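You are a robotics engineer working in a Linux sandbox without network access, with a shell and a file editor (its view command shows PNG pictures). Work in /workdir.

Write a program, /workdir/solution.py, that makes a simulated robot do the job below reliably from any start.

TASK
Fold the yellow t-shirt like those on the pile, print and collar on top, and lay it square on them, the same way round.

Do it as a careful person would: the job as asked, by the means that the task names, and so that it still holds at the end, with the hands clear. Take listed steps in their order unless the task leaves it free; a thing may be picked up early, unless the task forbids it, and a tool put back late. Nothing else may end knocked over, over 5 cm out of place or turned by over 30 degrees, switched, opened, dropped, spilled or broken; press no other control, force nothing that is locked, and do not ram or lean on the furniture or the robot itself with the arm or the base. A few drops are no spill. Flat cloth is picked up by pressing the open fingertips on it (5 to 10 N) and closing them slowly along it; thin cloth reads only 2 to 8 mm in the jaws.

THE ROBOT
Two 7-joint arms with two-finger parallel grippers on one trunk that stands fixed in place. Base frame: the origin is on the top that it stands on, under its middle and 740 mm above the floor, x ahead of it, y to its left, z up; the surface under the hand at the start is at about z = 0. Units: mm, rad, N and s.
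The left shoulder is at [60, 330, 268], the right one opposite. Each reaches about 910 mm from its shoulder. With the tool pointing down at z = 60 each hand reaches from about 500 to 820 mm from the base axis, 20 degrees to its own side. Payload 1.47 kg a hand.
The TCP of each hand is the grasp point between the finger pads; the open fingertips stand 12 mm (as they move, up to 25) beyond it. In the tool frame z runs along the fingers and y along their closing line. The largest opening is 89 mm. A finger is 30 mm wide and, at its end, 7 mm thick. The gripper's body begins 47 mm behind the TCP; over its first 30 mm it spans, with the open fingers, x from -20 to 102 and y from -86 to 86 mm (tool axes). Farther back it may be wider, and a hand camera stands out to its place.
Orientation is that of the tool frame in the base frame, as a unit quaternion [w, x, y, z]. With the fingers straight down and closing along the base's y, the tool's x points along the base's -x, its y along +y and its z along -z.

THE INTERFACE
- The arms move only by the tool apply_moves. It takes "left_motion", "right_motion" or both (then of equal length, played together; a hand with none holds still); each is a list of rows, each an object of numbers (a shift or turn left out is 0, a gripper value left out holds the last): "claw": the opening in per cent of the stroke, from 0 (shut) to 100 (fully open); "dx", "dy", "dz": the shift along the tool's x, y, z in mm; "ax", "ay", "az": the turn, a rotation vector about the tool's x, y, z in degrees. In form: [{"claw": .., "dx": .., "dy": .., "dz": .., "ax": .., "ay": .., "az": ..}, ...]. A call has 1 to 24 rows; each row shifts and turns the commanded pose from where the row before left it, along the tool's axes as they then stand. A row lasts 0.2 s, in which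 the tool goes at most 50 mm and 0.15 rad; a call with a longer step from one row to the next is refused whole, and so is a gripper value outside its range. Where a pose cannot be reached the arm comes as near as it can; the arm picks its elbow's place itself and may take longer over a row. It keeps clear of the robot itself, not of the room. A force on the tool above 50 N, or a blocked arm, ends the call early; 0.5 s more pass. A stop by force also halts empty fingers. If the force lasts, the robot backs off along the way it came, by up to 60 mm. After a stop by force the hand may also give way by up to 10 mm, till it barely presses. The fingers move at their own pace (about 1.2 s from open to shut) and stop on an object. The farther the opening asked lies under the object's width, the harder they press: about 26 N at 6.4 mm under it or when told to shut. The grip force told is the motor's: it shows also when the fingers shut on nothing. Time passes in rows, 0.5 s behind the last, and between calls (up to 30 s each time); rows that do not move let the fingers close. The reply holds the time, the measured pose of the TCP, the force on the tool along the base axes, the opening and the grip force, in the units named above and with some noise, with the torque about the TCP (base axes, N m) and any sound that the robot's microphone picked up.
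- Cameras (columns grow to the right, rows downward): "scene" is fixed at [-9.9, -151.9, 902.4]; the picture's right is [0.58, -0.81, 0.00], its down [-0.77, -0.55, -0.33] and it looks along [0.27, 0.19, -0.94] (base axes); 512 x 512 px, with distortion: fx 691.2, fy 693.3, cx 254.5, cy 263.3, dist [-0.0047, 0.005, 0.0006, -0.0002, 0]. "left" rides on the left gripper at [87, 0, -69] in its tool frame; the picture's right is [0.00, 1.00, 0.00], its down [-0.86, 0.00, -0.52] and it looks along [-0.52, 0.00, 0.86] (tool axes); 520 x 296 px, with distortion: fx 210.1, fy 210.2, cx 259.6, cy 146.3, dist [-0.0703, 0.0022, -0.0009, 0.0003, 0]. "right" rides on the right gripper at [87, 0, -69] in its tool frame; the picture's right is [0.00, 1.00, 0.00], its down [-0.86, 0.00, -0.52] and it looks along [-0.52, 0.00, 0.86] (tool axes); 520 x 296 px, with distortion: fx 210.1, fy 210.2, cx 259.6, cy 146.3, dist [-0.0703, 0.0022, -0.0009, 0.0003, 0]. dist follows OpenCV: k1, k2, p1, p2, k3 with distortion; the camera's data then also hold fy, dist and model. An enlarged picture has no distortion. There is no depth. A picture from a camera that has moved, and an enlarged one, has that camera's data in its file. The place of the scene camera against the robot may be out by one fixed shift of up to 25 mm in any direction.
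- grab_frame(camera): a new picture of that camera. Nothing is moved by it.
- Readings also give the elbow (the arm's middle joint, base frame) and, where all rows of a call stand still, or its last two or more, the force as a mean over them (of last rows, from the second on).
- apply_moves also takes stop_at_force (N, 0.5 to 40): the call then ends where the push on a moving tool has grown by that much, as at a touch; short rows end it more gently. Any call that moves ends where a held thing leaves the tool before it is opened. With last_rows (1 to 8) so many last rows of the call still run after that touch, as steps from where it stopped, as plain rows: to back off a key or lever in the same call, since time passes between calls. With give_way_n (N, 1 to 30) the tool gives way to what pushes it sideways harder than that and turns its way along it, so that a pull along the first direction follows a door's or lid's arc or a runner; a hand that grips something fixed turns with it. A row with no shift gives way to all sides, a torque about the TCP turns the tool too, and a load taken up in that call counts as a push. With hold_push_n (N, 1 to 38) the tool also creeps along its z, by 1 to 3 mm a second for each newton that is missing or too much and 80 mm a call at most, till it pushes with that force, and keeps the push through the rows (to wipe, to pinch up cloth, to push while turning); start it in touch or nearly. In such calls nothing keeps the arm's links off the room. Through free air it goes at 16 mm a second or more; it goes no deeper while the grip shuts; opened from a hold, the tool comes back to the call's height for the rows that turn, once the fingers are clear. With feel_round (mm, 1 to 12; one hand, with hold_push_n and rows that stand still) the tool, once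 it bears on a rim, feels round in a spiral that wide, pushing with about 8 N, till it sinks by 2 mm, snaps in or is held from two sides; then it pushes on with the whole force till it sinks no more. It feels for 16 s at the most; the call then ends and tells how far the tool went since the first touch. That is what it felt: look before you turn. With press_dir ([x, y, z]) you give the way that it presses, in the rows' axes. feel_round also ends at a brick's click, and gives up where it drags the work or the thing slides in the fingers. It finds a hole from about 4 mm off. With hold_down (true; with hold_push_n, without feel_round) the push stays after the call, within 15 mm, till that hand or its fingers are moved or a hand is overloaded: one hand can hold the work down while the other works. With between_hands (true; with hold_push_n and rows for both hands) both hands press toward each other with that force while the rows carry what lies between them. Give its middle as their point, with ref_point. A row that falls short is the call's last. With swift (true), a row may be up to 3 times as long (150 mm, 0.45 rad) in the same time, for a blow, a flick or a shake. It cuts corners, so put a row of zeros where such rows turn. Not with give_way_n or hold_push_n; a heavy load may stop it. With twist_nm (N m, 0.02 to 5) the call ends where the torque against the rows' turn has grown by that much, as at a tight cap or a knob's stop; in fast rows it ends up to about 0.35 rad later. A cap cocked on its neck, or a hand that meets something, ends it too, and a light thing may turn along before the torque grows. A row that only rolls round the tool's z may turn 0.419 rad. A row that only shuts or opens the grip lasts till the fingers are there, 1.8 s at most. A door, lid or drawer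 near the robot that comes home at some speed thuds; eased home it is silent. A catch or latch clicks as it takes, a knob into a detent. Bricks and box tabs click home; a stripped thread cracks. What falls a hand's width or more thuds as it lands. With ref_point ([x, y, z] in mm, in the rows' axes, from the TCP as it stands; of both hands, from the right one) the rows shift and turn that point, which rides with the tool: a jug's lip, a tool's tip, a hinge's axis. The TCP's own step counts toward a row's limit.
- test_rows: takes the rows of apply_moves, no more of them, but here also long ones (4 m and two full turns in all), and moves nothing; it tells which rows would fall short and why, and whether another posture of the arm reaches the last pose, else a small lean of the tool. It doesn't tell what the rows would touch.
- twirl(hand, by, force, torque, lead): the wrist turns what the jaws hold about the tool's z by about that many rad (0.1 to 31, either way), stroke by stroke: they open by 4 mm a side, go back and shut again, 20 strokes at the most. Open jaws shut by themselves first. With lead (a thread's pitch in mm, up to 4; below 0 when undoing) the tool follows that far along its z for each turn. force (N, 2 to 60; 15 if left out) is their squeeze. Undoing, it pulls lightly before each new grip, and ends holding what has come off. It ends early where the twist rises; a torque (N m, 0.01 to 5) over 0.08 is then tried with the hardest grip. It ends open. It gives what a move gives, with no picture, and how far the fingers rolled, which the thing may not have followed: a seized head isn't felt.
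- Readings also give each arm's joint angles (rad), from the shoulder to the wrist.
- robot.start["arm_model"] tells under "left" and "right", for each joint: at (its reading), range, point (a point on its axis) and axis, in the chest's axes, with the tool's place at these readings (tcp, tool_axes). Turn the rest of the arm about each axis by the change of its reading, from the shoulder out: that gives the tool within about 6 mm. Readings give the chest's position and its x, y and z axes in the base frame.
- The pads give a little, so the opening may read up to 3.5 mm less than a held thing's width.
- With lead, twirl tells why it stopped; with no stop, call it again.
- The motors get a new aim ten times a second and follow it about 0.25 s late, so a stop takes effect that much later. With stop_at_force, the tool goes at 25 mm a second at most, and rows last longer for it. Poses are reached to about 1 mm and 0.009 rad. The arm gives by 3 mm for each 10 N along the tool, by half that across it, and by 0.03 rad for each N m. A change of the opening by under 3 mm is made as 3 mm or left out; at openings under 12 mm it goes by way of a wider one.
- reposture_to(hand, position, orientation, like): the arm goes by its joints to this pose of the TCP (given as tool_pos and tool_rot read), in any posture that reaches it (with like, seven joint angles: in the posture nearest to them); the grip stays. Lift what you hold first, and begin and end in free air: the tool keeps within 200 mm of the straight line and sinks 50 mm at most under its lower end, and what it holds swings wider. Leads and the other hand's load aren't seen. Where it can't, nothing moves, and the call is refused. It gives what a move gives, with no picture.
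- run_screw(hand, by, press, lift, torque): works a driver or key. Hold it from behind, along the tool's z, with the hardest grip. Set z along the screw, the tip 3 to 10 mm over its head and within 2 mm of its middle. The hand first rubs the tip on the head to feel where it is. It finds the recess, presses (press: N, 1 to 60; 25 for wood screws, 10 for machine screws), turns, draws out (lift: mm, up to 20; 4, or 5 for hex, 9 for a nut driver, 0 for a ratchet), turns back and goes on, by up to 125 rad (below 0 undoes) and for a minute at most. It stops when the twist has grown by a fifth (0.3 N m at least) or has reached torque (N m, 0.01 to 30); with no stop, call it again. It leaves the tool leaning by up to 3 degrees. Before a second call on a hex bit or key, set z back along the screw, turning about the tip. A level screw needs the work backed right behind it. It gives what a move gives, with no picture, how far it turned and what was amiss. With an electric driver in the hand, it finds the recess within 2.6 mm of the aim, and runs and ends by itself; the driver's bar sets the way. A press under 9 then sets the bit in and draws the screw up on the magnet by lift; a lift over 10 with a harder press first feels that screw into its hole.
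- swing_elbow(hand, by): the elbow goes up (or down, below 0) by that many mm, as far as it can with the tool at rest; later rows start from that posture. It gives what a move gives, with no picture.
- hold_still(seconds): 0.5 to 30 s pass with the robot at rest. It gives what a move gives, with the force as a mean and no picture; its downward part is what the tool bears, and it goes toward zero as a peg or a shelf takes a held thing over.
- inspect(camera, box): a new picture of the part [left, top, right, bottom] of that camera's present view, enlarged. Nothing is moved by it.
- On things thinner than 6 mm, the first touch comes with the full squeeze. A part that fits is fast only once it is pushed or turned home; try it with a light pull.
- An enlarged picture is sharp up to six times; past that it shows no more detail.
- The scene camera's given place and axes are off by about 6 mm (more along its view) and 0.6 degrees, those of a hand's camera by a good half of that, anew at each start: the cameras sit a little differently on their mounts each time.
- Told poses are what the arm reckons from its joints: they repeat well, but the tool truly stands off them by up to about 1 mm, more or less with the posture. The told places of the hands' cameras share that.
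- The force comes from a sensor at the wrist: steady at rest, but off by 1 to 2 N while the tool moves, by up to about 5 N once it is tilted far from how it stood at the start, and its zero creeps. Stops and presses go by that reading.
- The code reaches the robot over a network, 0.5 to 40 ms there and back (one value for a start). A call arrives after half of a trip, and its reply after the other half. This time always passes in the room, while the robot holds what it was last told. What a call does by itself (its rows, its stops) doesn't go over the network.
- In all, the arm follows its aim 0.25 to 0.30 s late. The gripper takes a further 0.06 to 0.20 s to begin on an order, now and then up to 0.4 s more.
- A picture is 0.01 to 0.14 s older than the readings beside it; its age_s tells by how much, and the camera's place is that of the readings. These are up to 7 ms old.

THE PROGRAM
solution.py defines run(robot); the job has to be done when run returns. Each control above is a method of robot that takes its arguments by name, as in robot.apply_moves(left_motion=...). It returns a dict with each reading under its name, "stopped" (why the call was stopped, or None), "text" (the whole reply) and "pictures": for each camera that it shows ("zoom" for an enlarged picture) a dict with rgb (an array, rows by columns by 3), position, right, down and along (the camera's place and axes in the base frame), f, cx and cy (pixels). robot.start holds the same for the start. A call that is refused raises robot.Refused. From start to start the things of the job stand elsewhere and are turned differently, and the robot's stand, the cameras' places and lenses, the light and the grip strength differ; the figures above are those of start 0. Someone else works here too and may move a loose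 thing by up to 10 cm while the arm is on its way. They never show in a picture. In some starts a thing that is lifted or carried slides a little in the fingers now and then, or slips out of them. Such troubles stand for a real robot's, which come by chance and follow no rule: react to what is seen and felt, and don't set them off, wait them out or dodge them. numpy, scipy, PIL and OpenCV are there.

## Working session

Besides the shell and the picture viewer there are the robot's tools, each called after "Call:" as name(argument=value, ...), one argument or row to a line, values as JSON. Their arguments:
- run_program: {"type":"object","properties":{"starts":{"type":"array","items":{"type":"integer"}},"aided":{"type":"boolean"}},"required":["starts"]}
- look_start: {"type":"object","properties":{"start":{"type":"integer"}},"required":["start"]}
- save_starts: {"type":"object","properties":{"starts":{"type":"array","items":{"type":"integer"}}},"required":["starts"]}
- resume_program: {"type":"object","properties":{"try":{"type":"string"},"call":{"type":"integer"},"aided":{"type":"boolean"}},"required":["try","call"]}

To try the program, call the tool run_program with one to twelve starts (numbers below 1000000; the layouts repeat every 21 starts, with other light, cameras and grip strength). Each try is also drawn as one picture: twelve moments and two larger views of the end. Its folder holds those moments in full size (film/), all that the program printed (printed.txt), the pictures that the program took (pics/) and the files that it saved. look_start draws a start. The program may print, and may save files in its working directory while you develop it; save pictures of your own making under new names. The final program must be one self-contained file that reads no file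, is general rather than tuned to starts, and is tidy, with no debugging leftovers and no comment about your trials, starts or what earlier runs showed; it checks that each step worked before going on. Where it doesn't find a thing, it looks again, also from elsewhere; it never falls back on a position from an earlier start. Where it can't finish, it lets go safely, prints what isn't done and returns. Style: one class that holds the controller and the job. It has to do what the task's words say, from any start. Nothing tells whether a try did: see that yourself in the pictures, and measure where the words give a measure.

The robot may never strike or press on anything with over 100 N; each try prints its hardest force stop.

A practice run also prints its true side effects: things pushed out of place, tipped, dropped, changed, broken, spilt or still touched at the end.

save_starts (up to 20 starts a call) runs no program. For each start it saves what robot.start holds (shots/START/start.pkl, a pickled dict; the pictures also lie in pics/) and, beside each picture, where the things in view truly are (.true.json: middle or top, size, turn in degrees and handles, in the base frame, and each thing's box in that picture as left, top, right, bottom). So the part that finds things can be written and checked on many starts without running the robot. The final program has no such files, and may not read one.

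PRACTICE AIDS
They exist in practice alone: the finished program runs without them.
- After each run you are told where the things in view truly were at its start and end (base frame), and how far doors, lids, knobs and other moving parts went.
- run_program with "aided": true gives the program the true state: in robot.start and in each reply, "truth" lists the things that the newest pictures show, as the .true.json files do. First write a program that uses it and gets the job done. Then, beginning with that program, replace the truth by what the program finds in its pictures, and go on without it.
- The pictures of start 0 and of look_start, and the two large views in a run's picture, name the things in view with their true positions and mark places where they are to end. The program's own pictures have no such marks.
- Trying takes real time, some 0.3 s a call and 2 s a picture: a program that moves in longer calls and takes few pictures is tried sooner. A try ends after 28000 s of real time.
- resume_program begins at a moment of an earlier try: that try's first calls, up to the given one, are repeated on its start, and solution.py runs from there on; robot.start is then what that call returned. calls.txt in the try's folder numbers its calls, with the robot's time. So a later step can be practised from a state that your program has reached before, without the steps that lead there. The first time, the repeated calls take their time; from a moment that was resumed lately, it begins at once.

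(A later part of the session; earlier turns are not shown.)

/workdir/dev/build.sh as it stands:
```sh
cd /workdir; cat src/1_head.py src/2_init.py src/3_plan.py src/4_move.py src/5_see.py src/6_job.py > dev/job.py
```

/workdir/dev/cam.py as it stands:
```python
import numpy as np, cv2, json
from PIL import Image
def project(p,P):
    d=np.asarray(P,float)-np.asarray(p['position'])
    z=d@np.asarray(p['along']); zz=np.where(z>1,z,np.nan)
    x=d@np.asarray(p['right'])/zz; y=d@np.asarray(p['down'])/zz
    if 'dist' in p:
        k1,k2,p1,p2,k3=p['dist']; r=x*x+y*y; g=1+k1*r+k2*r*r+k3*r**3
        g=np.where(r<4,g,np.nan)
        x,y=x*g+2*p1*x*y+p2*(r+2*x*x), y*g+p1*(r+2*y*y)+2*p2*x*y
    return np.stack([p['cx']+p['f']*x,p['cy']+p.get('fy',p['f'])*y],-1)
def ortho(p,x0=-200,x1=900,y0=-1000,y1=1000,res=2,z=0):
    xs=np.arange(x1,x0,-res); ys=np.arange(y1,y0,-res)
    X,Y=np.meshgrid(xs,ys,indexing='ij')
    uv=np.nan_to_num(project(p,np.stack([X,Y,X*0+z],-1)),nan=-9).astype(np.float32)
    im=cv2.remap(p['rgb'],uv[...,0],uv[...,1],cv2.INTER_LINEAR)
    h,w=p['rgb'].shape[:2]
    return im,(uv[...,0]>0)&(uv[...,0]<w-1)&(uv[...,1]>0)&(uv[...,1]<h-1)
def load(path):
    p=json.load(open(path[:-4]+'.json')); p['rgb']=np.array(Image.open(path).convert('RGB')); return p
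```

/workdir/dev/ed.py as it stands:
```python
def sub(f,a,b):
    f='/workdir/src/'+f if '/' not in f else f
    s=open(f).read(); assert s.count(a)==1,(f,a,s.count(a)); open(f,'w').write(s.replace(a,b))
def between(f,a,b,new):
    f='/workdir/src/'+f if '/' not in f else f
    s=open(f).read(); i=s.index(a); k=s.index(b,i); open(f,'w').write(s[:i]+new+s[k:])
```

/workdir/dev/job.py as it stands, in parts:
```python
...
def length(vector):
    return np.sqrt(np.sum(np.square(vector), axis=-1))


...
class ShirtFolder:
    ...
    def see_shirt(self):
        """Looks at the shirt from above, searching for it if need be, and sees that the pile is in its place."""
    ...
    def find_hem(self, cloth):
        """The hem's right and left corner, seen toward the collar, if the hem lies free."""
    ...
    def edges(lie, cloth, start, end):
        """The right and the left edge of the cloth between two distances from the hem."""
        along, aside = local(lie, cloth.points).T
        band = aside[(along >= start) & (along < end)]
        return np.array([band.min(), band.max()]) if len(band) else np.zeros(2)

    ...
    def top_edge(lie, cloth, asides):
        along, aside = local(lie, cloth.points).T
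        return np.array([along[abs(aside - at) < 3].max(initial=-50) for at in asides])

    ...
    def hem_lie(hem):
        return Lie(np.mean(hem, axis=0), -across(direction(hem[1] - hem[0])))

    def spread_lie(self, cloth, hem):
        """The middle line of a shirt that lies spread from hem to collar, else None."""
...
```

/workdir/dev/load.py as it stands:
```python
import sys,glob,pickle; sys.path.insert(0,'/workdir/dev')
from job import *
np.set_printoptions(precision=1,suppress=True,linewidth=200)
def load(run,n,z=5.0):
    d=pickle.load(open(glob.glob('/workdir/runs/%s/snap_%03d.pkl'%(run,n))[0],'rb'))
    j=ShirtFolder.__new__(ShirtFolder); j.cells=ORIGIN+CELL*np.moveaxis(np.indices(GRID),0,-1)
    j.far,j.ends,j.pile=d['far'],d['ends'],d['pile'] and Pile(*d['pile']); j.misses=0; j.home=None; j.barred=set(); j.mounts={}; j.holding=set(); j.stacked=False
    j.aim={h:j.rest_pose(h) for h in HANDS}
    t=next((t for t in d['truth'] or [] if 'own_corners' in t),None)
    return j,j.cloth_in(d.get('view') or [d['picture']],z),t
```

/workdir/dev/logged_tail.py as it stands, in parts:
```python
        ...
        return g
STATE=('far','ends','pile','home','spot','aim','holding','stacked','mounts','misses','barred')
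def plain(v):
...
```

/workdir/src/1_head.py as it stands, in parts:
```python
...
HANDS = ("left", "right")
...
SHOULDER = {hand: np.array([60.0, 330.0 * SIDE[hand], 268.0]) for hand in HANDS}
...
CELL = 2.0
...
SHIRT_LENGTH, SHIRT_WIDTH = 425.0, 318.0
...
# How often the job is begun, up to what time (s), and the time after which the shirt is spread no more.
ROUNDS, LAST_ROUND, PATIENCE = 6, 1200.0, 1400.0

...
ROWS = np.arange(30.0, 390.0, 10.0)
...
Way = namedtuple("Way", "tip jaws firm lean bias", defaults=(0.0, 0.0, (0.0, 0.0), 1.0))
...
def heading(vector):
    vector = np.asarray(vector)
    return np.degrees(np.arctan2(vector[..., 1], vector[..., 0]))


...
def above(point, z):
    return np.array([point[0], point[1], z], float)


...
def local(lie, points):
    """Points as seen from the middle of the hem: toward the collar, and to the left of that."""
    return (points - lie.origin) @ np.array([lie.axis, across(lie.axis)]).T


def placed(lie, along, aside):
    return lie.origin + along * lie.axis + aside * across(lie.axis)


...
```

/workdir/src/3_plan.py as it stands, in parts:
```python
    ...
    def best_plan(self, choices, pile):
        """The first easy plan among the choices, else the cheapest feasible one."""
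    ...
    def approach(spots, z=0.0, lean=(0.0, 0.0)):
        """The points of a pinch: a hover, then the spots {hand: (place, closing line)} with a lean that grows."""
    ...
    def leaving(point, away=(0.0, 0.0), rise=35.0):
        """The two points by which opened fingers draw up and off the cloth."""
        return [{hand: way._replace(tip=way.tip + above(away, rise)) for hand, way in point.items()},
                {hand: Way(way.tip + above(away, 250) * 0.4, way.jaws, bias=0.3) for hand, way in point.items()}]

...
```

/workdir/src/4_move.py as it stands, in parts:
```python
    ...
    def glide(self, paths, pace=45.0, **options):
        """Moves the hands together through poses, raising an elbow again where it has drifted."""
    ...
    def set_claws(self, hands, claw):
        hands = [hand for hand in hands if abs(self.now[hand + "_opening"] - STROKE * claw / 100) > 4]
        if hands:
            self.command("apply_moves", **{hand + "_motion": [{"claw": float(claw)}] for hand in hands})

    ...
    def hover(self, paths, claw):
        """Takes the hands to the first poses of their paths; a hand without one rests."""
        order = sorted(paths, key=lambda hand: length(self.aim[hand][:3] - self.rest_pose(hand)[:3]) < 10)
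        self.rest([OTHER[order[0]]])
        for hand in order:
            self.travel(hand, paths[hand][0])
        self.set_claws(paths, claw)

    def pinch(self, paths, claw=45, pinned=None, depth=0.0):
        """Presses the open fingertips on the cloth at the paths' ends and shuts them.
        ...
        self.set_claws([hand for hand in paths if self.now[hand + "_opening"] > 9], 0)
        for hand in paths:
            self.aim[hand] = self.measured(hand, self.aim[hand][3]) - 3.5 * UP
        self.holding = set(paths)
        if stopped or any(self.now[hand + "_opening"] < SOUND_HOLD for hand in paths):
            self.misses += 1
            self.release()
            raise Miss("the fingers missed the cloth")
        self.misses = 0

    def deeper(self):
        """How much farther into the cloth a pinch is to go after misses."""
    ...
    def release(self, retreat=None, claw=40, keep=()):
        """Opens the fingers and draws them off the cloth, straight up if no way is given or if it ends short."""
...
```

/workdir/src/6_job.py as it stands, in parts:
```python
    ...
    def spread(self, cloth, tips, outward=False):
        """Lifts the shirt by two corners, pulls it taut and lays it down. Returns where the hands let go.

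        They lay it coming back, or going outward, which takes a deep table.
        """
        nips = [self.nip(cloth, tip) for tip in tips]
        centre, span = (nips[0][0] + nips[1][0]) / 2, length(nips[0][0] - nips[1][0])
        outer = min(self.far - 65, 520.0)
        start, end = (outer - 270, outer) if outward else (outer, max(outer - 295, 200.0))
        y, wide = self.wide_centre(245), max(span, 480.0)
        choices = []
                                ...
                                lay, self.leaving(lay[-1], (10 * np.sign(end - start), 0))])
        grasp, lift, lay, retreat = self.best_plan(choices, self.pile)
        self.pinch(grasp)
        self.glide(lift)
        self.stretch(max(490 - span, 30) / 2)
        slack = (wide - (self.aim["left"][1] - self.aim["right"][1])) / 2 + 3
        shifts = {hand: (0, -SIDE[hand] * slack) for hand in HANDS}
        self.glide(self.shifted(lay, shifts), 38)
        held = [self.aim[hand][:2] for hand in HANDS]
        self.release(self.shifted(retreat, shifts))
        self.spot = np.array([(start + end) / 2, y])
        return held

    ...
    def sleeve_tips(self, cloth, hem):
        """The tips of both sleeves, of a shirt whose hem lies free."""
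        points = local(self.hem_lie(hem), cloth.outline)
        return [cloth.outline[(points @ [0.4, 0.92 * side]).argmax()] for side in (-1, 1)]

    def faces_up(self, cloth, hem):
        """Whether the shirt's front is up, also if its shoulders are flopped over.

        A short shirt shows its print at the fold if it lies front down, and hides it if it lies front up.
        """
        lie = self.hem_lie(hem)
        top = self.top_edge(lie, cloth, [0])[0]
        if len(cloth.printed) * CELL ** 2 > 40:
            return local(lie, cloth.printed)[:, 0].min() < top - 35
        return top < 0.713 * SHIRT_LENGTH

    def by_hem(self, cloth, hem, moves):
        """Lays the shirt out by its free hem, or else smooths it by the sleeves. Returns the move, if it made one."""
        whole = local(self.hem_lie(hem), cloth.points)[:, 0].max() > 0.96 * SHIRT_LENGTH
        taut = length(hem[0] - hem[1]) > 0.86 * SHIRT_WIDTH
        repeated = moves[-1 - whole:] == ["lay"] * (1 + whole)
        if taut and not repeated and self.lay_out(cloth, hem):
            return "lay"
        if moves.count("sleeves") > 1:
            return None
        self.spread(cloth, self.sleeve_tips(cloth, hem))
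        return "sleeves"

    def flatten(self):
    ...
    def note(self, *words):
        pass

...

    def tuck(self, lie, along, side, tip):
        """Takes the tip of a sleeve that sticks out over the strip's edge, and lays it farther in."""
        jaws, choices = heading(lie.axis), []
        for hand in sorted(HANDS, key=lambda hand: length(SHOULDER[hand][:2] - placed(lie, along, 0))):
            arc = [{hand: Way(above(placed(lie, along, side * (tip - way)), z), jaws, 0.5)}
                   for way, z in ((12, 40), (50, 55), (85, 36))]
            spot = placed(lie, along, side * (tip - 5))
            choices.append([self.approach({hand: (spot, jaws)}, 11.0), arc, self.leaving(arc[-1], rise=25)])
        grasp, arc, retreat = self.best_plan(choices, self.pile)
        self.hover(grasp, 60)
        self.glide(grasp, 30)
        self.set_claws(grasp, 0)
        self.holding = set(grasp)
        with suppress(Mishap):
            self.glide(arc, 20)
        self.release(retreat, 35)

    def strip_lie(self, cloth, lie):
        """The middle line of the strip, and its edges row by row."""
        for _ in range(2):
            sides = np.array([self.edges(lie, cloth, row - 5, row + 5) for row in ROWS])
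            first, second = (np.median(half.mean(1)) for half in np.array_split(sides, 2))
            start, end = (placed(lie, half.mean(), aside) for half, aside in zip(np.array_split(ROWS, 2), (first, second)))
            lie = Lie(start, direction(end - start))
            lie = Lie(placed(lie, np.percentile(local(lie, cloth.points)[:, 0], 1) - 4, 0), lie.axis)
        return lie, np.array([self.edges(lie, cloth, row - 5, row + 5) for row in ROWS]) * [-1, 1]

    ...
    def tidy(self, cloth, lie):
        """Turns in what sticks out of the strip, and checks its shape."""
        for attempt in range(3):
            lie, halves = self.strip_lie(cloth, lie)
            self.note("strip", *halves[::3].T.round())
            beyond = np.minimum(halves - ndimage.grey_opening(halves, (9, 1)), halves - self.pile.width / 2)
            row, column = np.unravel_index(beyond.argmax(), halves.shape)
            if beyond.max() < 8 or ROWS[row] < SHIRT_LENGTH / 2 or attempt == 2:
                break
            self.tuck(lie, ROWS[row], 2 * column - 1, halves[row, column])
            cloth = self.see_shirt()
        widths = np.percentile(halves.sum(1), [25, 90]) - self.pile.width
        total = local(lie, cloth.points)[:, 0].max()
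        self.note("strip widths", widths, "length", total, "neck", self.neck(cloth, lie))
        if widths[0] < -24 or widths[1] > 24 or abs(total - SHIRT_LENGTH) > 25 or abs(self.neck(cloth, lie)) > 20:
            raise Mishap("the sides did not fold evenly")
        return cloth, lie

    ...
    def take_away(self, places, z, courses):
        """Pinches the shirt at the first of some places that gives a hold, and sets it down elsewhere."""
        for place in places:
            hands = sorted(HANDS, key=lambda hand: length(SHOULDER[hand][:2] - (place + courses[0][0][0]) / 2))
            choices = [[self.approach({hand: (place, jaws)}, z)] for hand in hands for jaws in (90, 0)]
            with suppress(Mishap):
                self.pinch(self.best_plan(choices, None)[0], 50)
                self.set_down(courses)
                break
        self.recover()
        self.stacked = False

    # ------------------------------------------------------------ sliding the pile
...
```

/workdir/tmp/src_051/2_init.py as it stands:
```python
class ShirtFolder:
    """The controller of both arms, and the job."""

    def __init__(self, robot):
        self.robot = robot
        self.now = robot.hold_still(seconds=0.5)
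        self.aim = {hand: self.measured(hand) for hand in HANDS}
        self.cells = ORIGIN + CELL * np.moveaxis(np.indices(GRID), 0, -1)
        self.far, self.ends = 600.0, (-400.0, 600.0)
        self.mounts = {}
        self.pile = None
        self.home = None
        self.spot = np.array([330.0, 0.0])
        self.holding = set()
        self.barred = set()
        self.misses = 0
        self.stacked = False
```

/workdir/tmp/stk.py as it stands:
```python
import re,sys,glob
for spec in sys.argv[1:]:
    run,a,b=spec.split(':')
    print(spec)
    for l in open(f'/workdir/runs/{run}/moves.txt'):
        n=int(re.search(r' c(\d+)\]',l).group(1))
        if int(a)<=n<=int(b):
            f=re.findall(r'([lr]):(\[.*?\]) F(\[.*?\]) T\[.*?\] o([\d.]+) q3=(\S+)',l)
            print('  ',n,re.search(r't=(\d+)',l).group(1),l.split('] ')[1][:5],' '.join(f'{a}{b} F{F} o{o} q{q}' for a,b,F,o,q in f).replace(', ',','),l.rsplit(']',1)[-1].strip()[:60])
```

View /workdir/tmp/a.png

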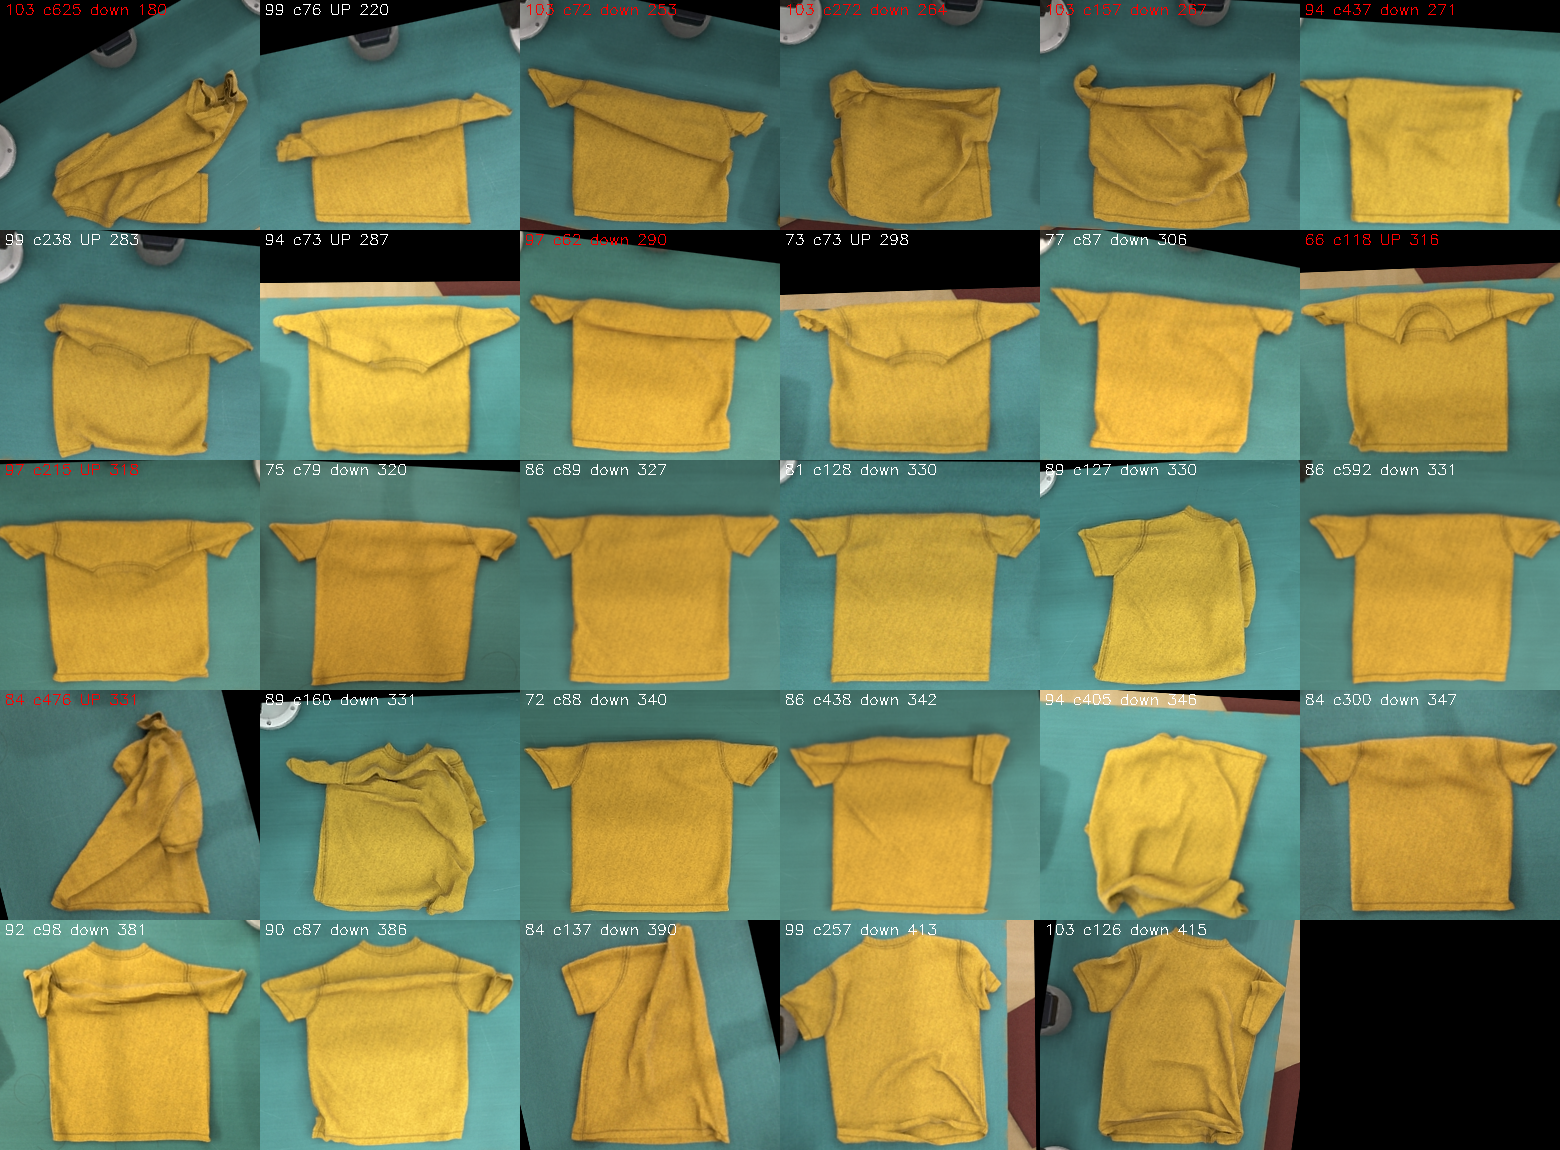

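```bash
cd /workdir; cat dev/snaps.py; grep -h "tuck\|strip " runs/051_start97/log.txt runs/051_start103/log.txt runs/051_start85/log.txt | cut -c1-220; python dev/snaps.py 051_start97:115,131,147,158,169 051_start103:126,142,492,508,519 051_start89:111,127,145,160,180 051_start94:388,405,421 051_start99:257 051_start85:150 box=60,620,-400,400 res=2.5
```

```text
"snaps.py 'RUNGLOB:n1,n2|all' ... [box=x0,x1,y0,y1] [res=2] : top views of the program's looks"
import sys,glob,pickle; sys.path.insert(0,'/workdir/dev')
from cam import *
box=(60,640,-420,380); res=2; z=3; files=[]
for a in sys.argv[1:]:
    if a.startswith('box='): box=[int(v) for v in a[4:].split(',')]
    elif a.startswith('res='): res=float(a[4:])
    elif a.startswith('z='): z=float(a[2:])
    else:
        r,_,ns=a.partition(':')
        for d in sorted(glob.glob('/workdir/runs/%s'%(r if 'start' in r else r+'*'))):
            fs=sorted(glob.glob(d+'/snap_*.pkl'))
            if ns.startswith('s'): fs=eval('fs[%s]'%ns[1:].replace('..',':'))
            elif ns: fs=[f for f in fs if str(int(f[-7:-4])) in ns.split(',')]
            files+=fs
ims=[]; x0,x1,y0,y1=box
px=lambda p:(int((y1-p[1])/res),int((x1-p[0])/res))
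for f in files:
    d=pickle.load(open(f,'rb')); im=ortho(d['picture'],*box,res,z)[0].copy()
    for x in range(-(-x0//100)*100,x1,100): im[px((x,0))[1]-1,::5]=255
    for y in range(-(-y0//100)*100,y1,100): im[::5,px((0,y))[0]-1]=255 if y else (255,0,0)
    for t in d['truth'] or []:
        if 'own_corners' in t:
            for n,p in zip('HHSSN',t['own_corners']+[t['neck']]): cv2.putText(im,n,(px(p)[0]-4,px(p)[1]+4),0,.4,(255,0,0),1)
    cv2.putText(im,f.split('/')[-2].replace('_start','s')+' c'+f[-7:-4],(4,14),0,.45,(255,255,255),1); ims.append(im)
cols=max(1,1650//ims[0].shape[1])
while len(ims)>cols and len(ims)%cols: ims.append(ims[0]*0)
Image.fromarray(np.vstack([np.hstack(ims[i:i+cols]) for i in range(0,len(ims),cols)])).save('/workdir/tmp/a.png')
[2688s t=289 c147] strip [ 86.  88.  90.  90.  88.  87.  85.  84.  92. 108. 125. 116.] [ 80.  84.  87.  91.  92.  91.  93.  94.  96.  97.  99. 100.]
[2688s t=289 c147] > tuck Lie(origin=array([ 321.7, -237.7]), axis=array([0.1, 1. ])) 340.0 -1 127.82527201604572
[2750s t=304 c158] strip [ 86.  87.  90.  90.  88.  86.  85.  83.  91. 107. 124. 115.] [ 80.  83.  87.  90.  92.  92.  93.  95.  96.  98.  99. 101.]
[2750s t=304 c158] > tuck Lie(origin=array([ 321.2, -236.9]), axis=array([0.1, 1. ])) 340.0 -1 126.99835532192112
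[2809s t=320 c169] strip [ 86.  88.  90.  89.  88.  86.  85.  83.  93. 107. 124. 116.] [ 80.  84.  87.  91.  92.  92.  93.  95.  96.  98.  99. 101.]
[2809s t=320 c169] strip widths [-5.5 32.3] length 444.83760320057934 neck 27.784901757054513
[5396s t=584 c299] strip [83. 83. 83. 83. 85. 85. 85. 85. 83. 81. 85. 79.] [81. 83. 85. 85. 85. 85. 85. 85. 83. 83. 83. 83.]
[5396s t=584 c299] strip widths [-17.3 -12.8] length 441.8628378528483 neck -0.44825831182420117
[8631s t=1053 c508] strip [ 83.  89.  91.  91.  90.  92.  92.  90.  88.  97. 117.  91.] [81. 87. 91. 91. 92. 92. 92. 92. 93. 93. 91. 89.]
[8631s t=1053 c508] > tuck Lie(origin=array([ 288.5, -225.5]), axis=array([0., 1.])) 330.0 -1 117.08337255061709
[8677s t=1068 c519] strip [82. 88. 89. 91. 91. 93. 93. 91. 89. 89. 89. 87.] [82. 88. 91. 91. 91. 91. 91. 91. 91. 91. 89. 87.]
[8677s t=1068 c519] strip widths [-2.1  3.9] length 433.76323690937363 neck -6.53251725316953
[4817s t=502 c257] strip [86. 87. 89. 88. 90. 89. 91. 90. 86. 83. 85. 86.] [81. 87. 90. 90. 89. 89. 86. 86. 85. 84. 86. 87.]
[4817s t=502 c257] strip widths [-11.  -3.] length 432.6142128661162 neck 1.589906567253884
[7476s t=823 c416] strip [83. 86. 88. 88. 88. 89. 89. 86. 85. 88. 92. 94.] [87. 87. 88. 88. 87. 87. 86. 88. 86. 85. 85. 98.]
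[7476s t=823 c416] > tuck Lie(origin=array([ 357.3, -210.7]), axis=array([-0.1,  1. ])) 380.0 1 104.47909806902962
[7543s t=844 c427] strip [81. 86. 89. 88. 88. 87. 86. 83. 79. 78. 81. 80.] [87. 88. 87. 89. 86. 85. 84. 84. 83. 78. 75. 77.]
[7543s t=844 c427] strip widths [-23.8  -5.3] length 424.5350249092301 neck -9.345290479521285
```

View /workdir/tmp/a.png

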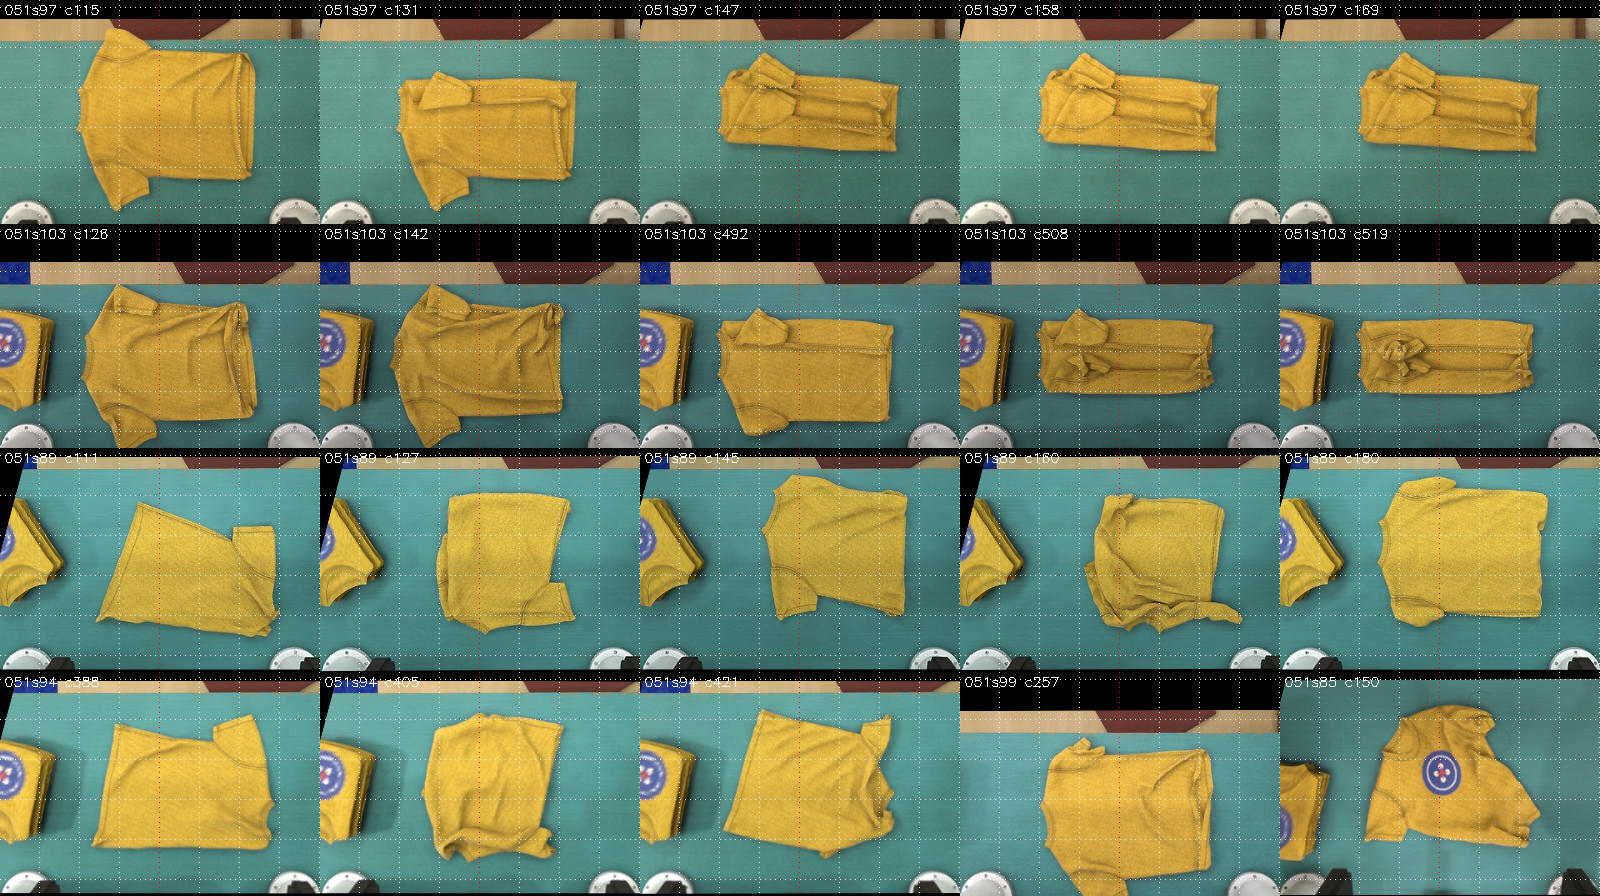

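```bash
cd /workdir; python tmp/stk.py 051_start97:148:156 051_start103:509:517 | cut -c1-170; cat > tmp/rej.py <<'E'
import sys,re; sys.path.insert(0,'/workdir/dev')
from load import *
for run,n in (('051_start89',180),('051_start103',126),('051_start103',142),('051_start99',257),('051_start97',115),('051_start94',421)):
    j,c,_=load(run,n); hem=j.find_hem(c)
    if not hem: print(run,n,'no hem'); 
    else:
        lie=j.hem_lie(hem); print(run,n,np.round(hem).tolist(),length(hem[0]-hem[1]).round(),j.spread_lie(c,hem),j.top_edge(lie,c,[-115,-55,55,115]).round(),(np.array([j.edges(lie,c,s,s+20) for s in range(20,340,20)])*[-1,1]).min(0))
E
python tmp/rej.py; python dev/snaps.py 051_start89:180 051_start97:115,147 051_start103:126 box=60,560,-330,270 res=0.75
```

```text
051_start97:148:156
   148 292 repos l[483,86,121,-6,0,0] F[0.2,0.2,0.4] o88.8 q-0.0 r[400,-440,260,0,0,0] F[-0.4,0.3,-0.2] o30.9 q-0.0 
   149 293 apply l[483,86,121,-7,0,0] F[-0.2,0.0,0.3] o52.7 q-0.0 r[400,-440,260,0,0,0] F[-0.5,0.1,0.0] o30.9 q-0.0 
   150 294 apply l[483,86,11,-7,0,0] F[0.7,0.0,0.6] o52.7 q-0.0 r[400,-440,260,0,0,0] F[-0.6,-0.1,0.0] o30.9 q-0.0 
   151 296 apply l[483,86,11,-7,0,0] F[-0.3,0.3,0.2] o0.0 q-0.0 r[400,-440,260,0,0,0] F[-0.6,0.1,-0.2] o30.9 q-0.0 
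   152 298 apply l[404,96,37,-7,0,0] F[-0.3,0.3,0.4] o0.0 q0.0 r[400,-440,260,0,0,0] F[-0.6,0.2,-0.2] o30.9 q-0.0 
   153 300 apply l[403,96,37,-7,0,0] F[0.0,0.4,0.2] o30.9 q0.0 r[400,-440,260,0,0,0] F[-0.4,0.1,-0.2] o30.9 q-0.0 
   154 301 apply l[403,96,136,-7,0,0] F[-0.1,0.3,0.3] o30.9 q0.0 r[400,-440,260,0,0,0] F[-0.4,-0.1,-0.3] o30.9 q-0.0 
   155 303 repos l[359,-21,481,0,-12,0] F[0.0,0.2,0.1] o30.9 q0.3 r[400,-440,260,0,0,0] F[-0.4,0.2,-0.4] o30.9 q-0.0 
   156 304 apply l[359,-20,480,0,-12,0] F[0.0,0.5,0.4] o88.8 q0.3 r[400,-440,260,0,0,0] F[-0.5,0.0,-0.4] o30.9 q-0.0 
051_start103:509:517
   509 1055 repos l[402,104,121,0,0,0] F[0.5,-0.1,-0.2] o88.4 q-0.1 r[400,-440,260,0,0,0] F[0.2,0.4,0.4] o30.8 q-0.0 
   510 1056 apply l[403,103,121,0,0,0] F[0.6,-0.3,-0.1] o53.7 q-0.1 r[400,-440,260,0,0,0] F[0.2,0.3,0.4] o30.8 q-0.0 
   511 1058 apply l[404,103,11,0,0,0] F[0.3,-0.3,0.0] o53.7 q-0.1 r[400,-440,260,0,0,0] F[0.5,0.3,0.3] o30.8 q-0.0 
   512 1060 apply l[404,104,11,0,0,0] F[0.7,-0.3,-0.4] o2.0 q-0.1 r[400,-440,260,0,0,0] F[0.2,0.0,0.3] o30.8 q-0.0 
   513 1062 apply l[323,104,36,0,0,0] F[0.6,0.2,-0.2] o2.0 q-0.1 r[400,-440,260,0,0,0] F[0.3,0.3,0.6] o30.8 q-0.0 
   514 1064 apply l[323,104,37,0,0,0] F[0.8,-0.1,-0.2] o31.2 q-0.1 r[400,-440,260,0,0,0] F[0.3,0.4,0.4] o30.8 q-0.0 
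   515 1065 apply l[323,104,136,0,0,0] F[0.4,-0.6,-0.4] o31.2 q-0.0 r[400,-440,260,0,0,0] F[0.5,0.2,0.5] o30.8 q-0.0 
   516 1067 repos l[311,-11,480,0,-12,0] F[0.4,0.4,-0.3] o31.2 q0.0 r[400,-440,260,0,0,0] F[0.1,0.3,0.3] o30.8 q-0.0 
   517 1068 apply l[312,-11,480,0,-12,0] F[0.4,0.6,-0.4] o88.9 q0.0 r[400,-440,260,0,0,0] F[0.3,0.3,0.5] o30.8 q-0.0 
051_start89 180 [[509.0, -263.0], [196.0, -242.0]] 314.0 None [379. 407. 397. 371.] [153.1 155.6]
051_start103 126 [[424.0, -205.0], [142.0, -244.0]] 285.0 None [399. 405. 398. 369.] [140.1 122.3]
051_start103 142 [[421.0, -199.0], [147.0, -194.0]] 275.0 None [372. 403. 405. 386.] [123.8 136.9]
051_start99 257 [[426.0, -222.0], [122.0, -220.0]] 304.0 None [396. 405. 399. 384.] [136.7 148. ]
051_start97 115 [[487.0, -238.0], [172.0, -227.0]] 315.0 Lie(origin=array([ 329.3, -232.3]), axis=array([0., 1.])) [407. 436. 431. 405.] [154.5 155.8]
051_start94 421 [[226.0, 188.0], [525.0, 95.0]] 313.0 None [292. 377. 374. 314.] [ 92.5 156.1]
```

View /workdir/tmp/a.png

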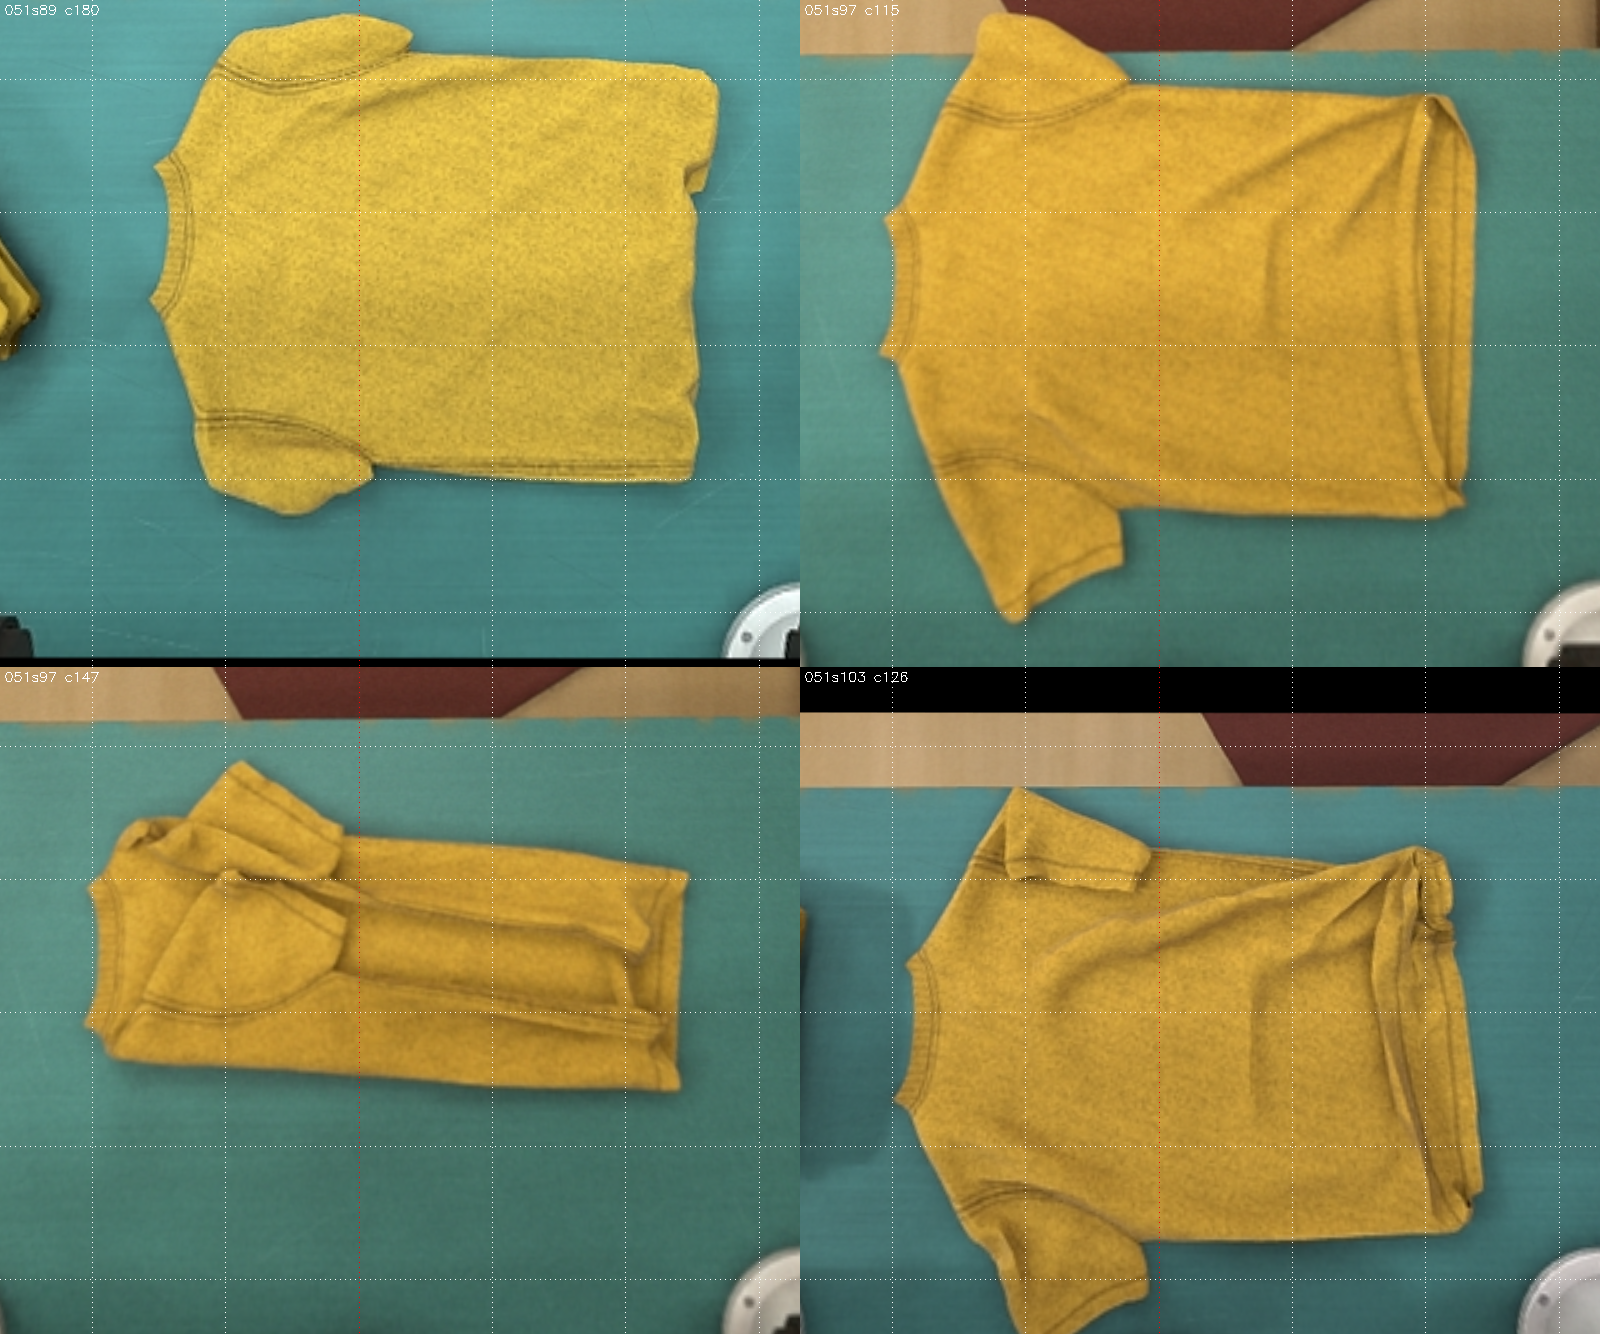

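```bash
cd /workdir; cat > tmp/e63.py <<'E'
import sys; sys.path.insert(0,'/workdir/dev')
from ed import *
between('6_job.py','    def tuck(','    def strip_lie(','''    def tuck(self, lie, along, side, tip, z):
        """Takes the tip of a sleeve that sticks out of the strip at height z, or on the table, and lays it farther in."""
        jaws, choices = heading(lie.axis), []
        for hand in sorted(HANDS, key=lambda hand: length(SHOULDER[hand][:2] - placed(lie, along, 0))):
            arc = [{hand: Way(above(placed(lie, along, side * (tip - way)), height), jaws, 0.5)}
                   for way, height in ((12, 40), (50, 55), (85, 36))]
            spot = placed(lie, along, side * (tip - 5 if z else max(tip - 13, self.pile.width / 2 + 16)))
            choices.append([self.approach({hand: (spot, jaws)}, z), arc, self.leaving(arc[-1], rise=25)])
        grasp, arc, retreat = self.best_plan(choices, self.pile)
        if z:
            self.hover(grasp, 60)
            self.glide(grasp, 30)
            self.set_claws(grasp, 0)
            self.holding = set(grasp)
        else:
            self.pinch(grasp)
        with suppress(Mishap):
            self.glide(arc, 20)
        self.release(retreat, 35)

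''')
between('6_job.py','        for attempt in range(3):\n            lie, halves','        widths = np.percentile','''        before = np.inf
        for attempt in range(4):
            lie, halves = self.strip_lie(cloth, lie)
            self.note("strip", *halves[::3].T.round())
            beyond = np.minimum(halves - ndimage.grey_opening(halves, (9, 1)), halves - self.pile.width / 2)
            beyond[ROWS > SHIRT_LENGTH - 60] -= 8
            row, column = np.unravel_index(beyond.argmax(), halves.shape)
            if beyond.max() < 8 or ROWS[row] < SHIRT_LENGTH / 2 or attempt == 3:
                break
            unmoved, before = abs(beyond.max() - before) < 4, beyond.max()
            with suppress(Miss):
                self.tuck(lie, ROWS[row], 2 * column - 1, halves[row, column], 0.0 if unmoved else 11.0)
            cloth = self.see_shirt()
''')
# face memory
sub('6_job.py','''Returns where the hands let go.
''','''Returns where each corner was let go.
''')
sub('6_job.py','''        held = [self.aim[hand][:2] for hand in HANDS]
''','''        held = [self.aim[hand][:2] for hand in sorted(HANDS, key=lambda hand: length(grasp[hand][-1, :2] - nips[0][0]))]
''')
between('6_job.py','    def faces_up(','    def by_hem(','''    def faces_up(self, cloth, hem):
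        """Whether the shirt's front is up, also if its shoulders are flopped over.

        Unless the last move tells: a short shirt shows its print at the fold if it lies front down,
        and hides it if it lies front up.
        """
        lie, shown = self.hem_lie(hem), len(cloth.printed) * CELL ** 2
        top = self.top_edge(lie, cloth, [0])[0]
        if self.laid_up is not None and shown < 3000:
            return self.laid_up
        if shown > 40:
            return local(lie, cloth.printed)[:, 0].min() < top - 35
        return top < 0.713 * SHIRT_LENGTH

''')
sub('6_job.py','''        self.spread(cloth, self.sleeve_tips(cloth, hem))
        return "sleeves"
''','''        front_up = self.faces_up(cloth, hem)
        right, left = self.spread(cloth, self.sleeve_tips(cloth, hem))
        self.laid_up = front_up == (right[1] > left[1])
        return "sleeves"
''')
sub('2_init.py','''        self.stacked = False
''','''        self.laid_up = None
        self.stacked = False
''')
sub('4_move.py','''        self.misses = 0

''','''        self.misses, self.laid_up = 0, None

''')
sub('/workdir/dev/load.py','j.stacked=False','j.stacked=False; j.laid_up=None')
sub('/workdir/dev/logged_tail.py',"'misses','barred')","'misses','barred','laid_up')")
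sub('1_head.py','6, 1200.0, 1400.0','6, 540.0, 760.0')
E
python tmp/e63.py && bash dev/build.sh; cat > tmp/fm.py <<'E'
"check the face rule on logged sleeve spreads"
import sys,re; sys.path.insert(0,'/workdir/dev')
from load import *
for run,a,b,up,after in (('051_start103',91,107,True,True),('051_start103',142,157,False,False),('051_start97',81,96,True,True),('051_start97',233,248,True,True),('051_start94',421,437,False,False),('051_start84',497,513,True,True),('051_start89',145,160,False,False),('051_start89',111,127,False,False)):
    j,c,_=load(run,a); hem=j.find_hem(c); tips=j.sleeve_tips(c,hem)
    l=[l for l in open(f'/workdir/runs/{run}/moves.txt') if a<int(re.search(r' c(\d+)\]',l).group(1))<b and 'hold_push' in l][0]
    L,R=[np.array(eval(x))[:2] for x in re.findall(r'[lr]:(\[.*?\])',l)]
    first_left=length(L-tips[0])<length(R-tips[0])
    print(run,a,'predicted up',up==first_left,'was',after)
E
python tmp/fm.py
```

```text
051_start103 91 predicted up True was True
051_start103 142 predicted up False was False
051_start97 81 predicted up True was True
051_start97 233 predicted up True was True
051_start94 421 predicted up False was False
051_start84 497 predicted up True was True
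051_start89 145 predicted up False was False
051_start89 111 predicted up False was False
```

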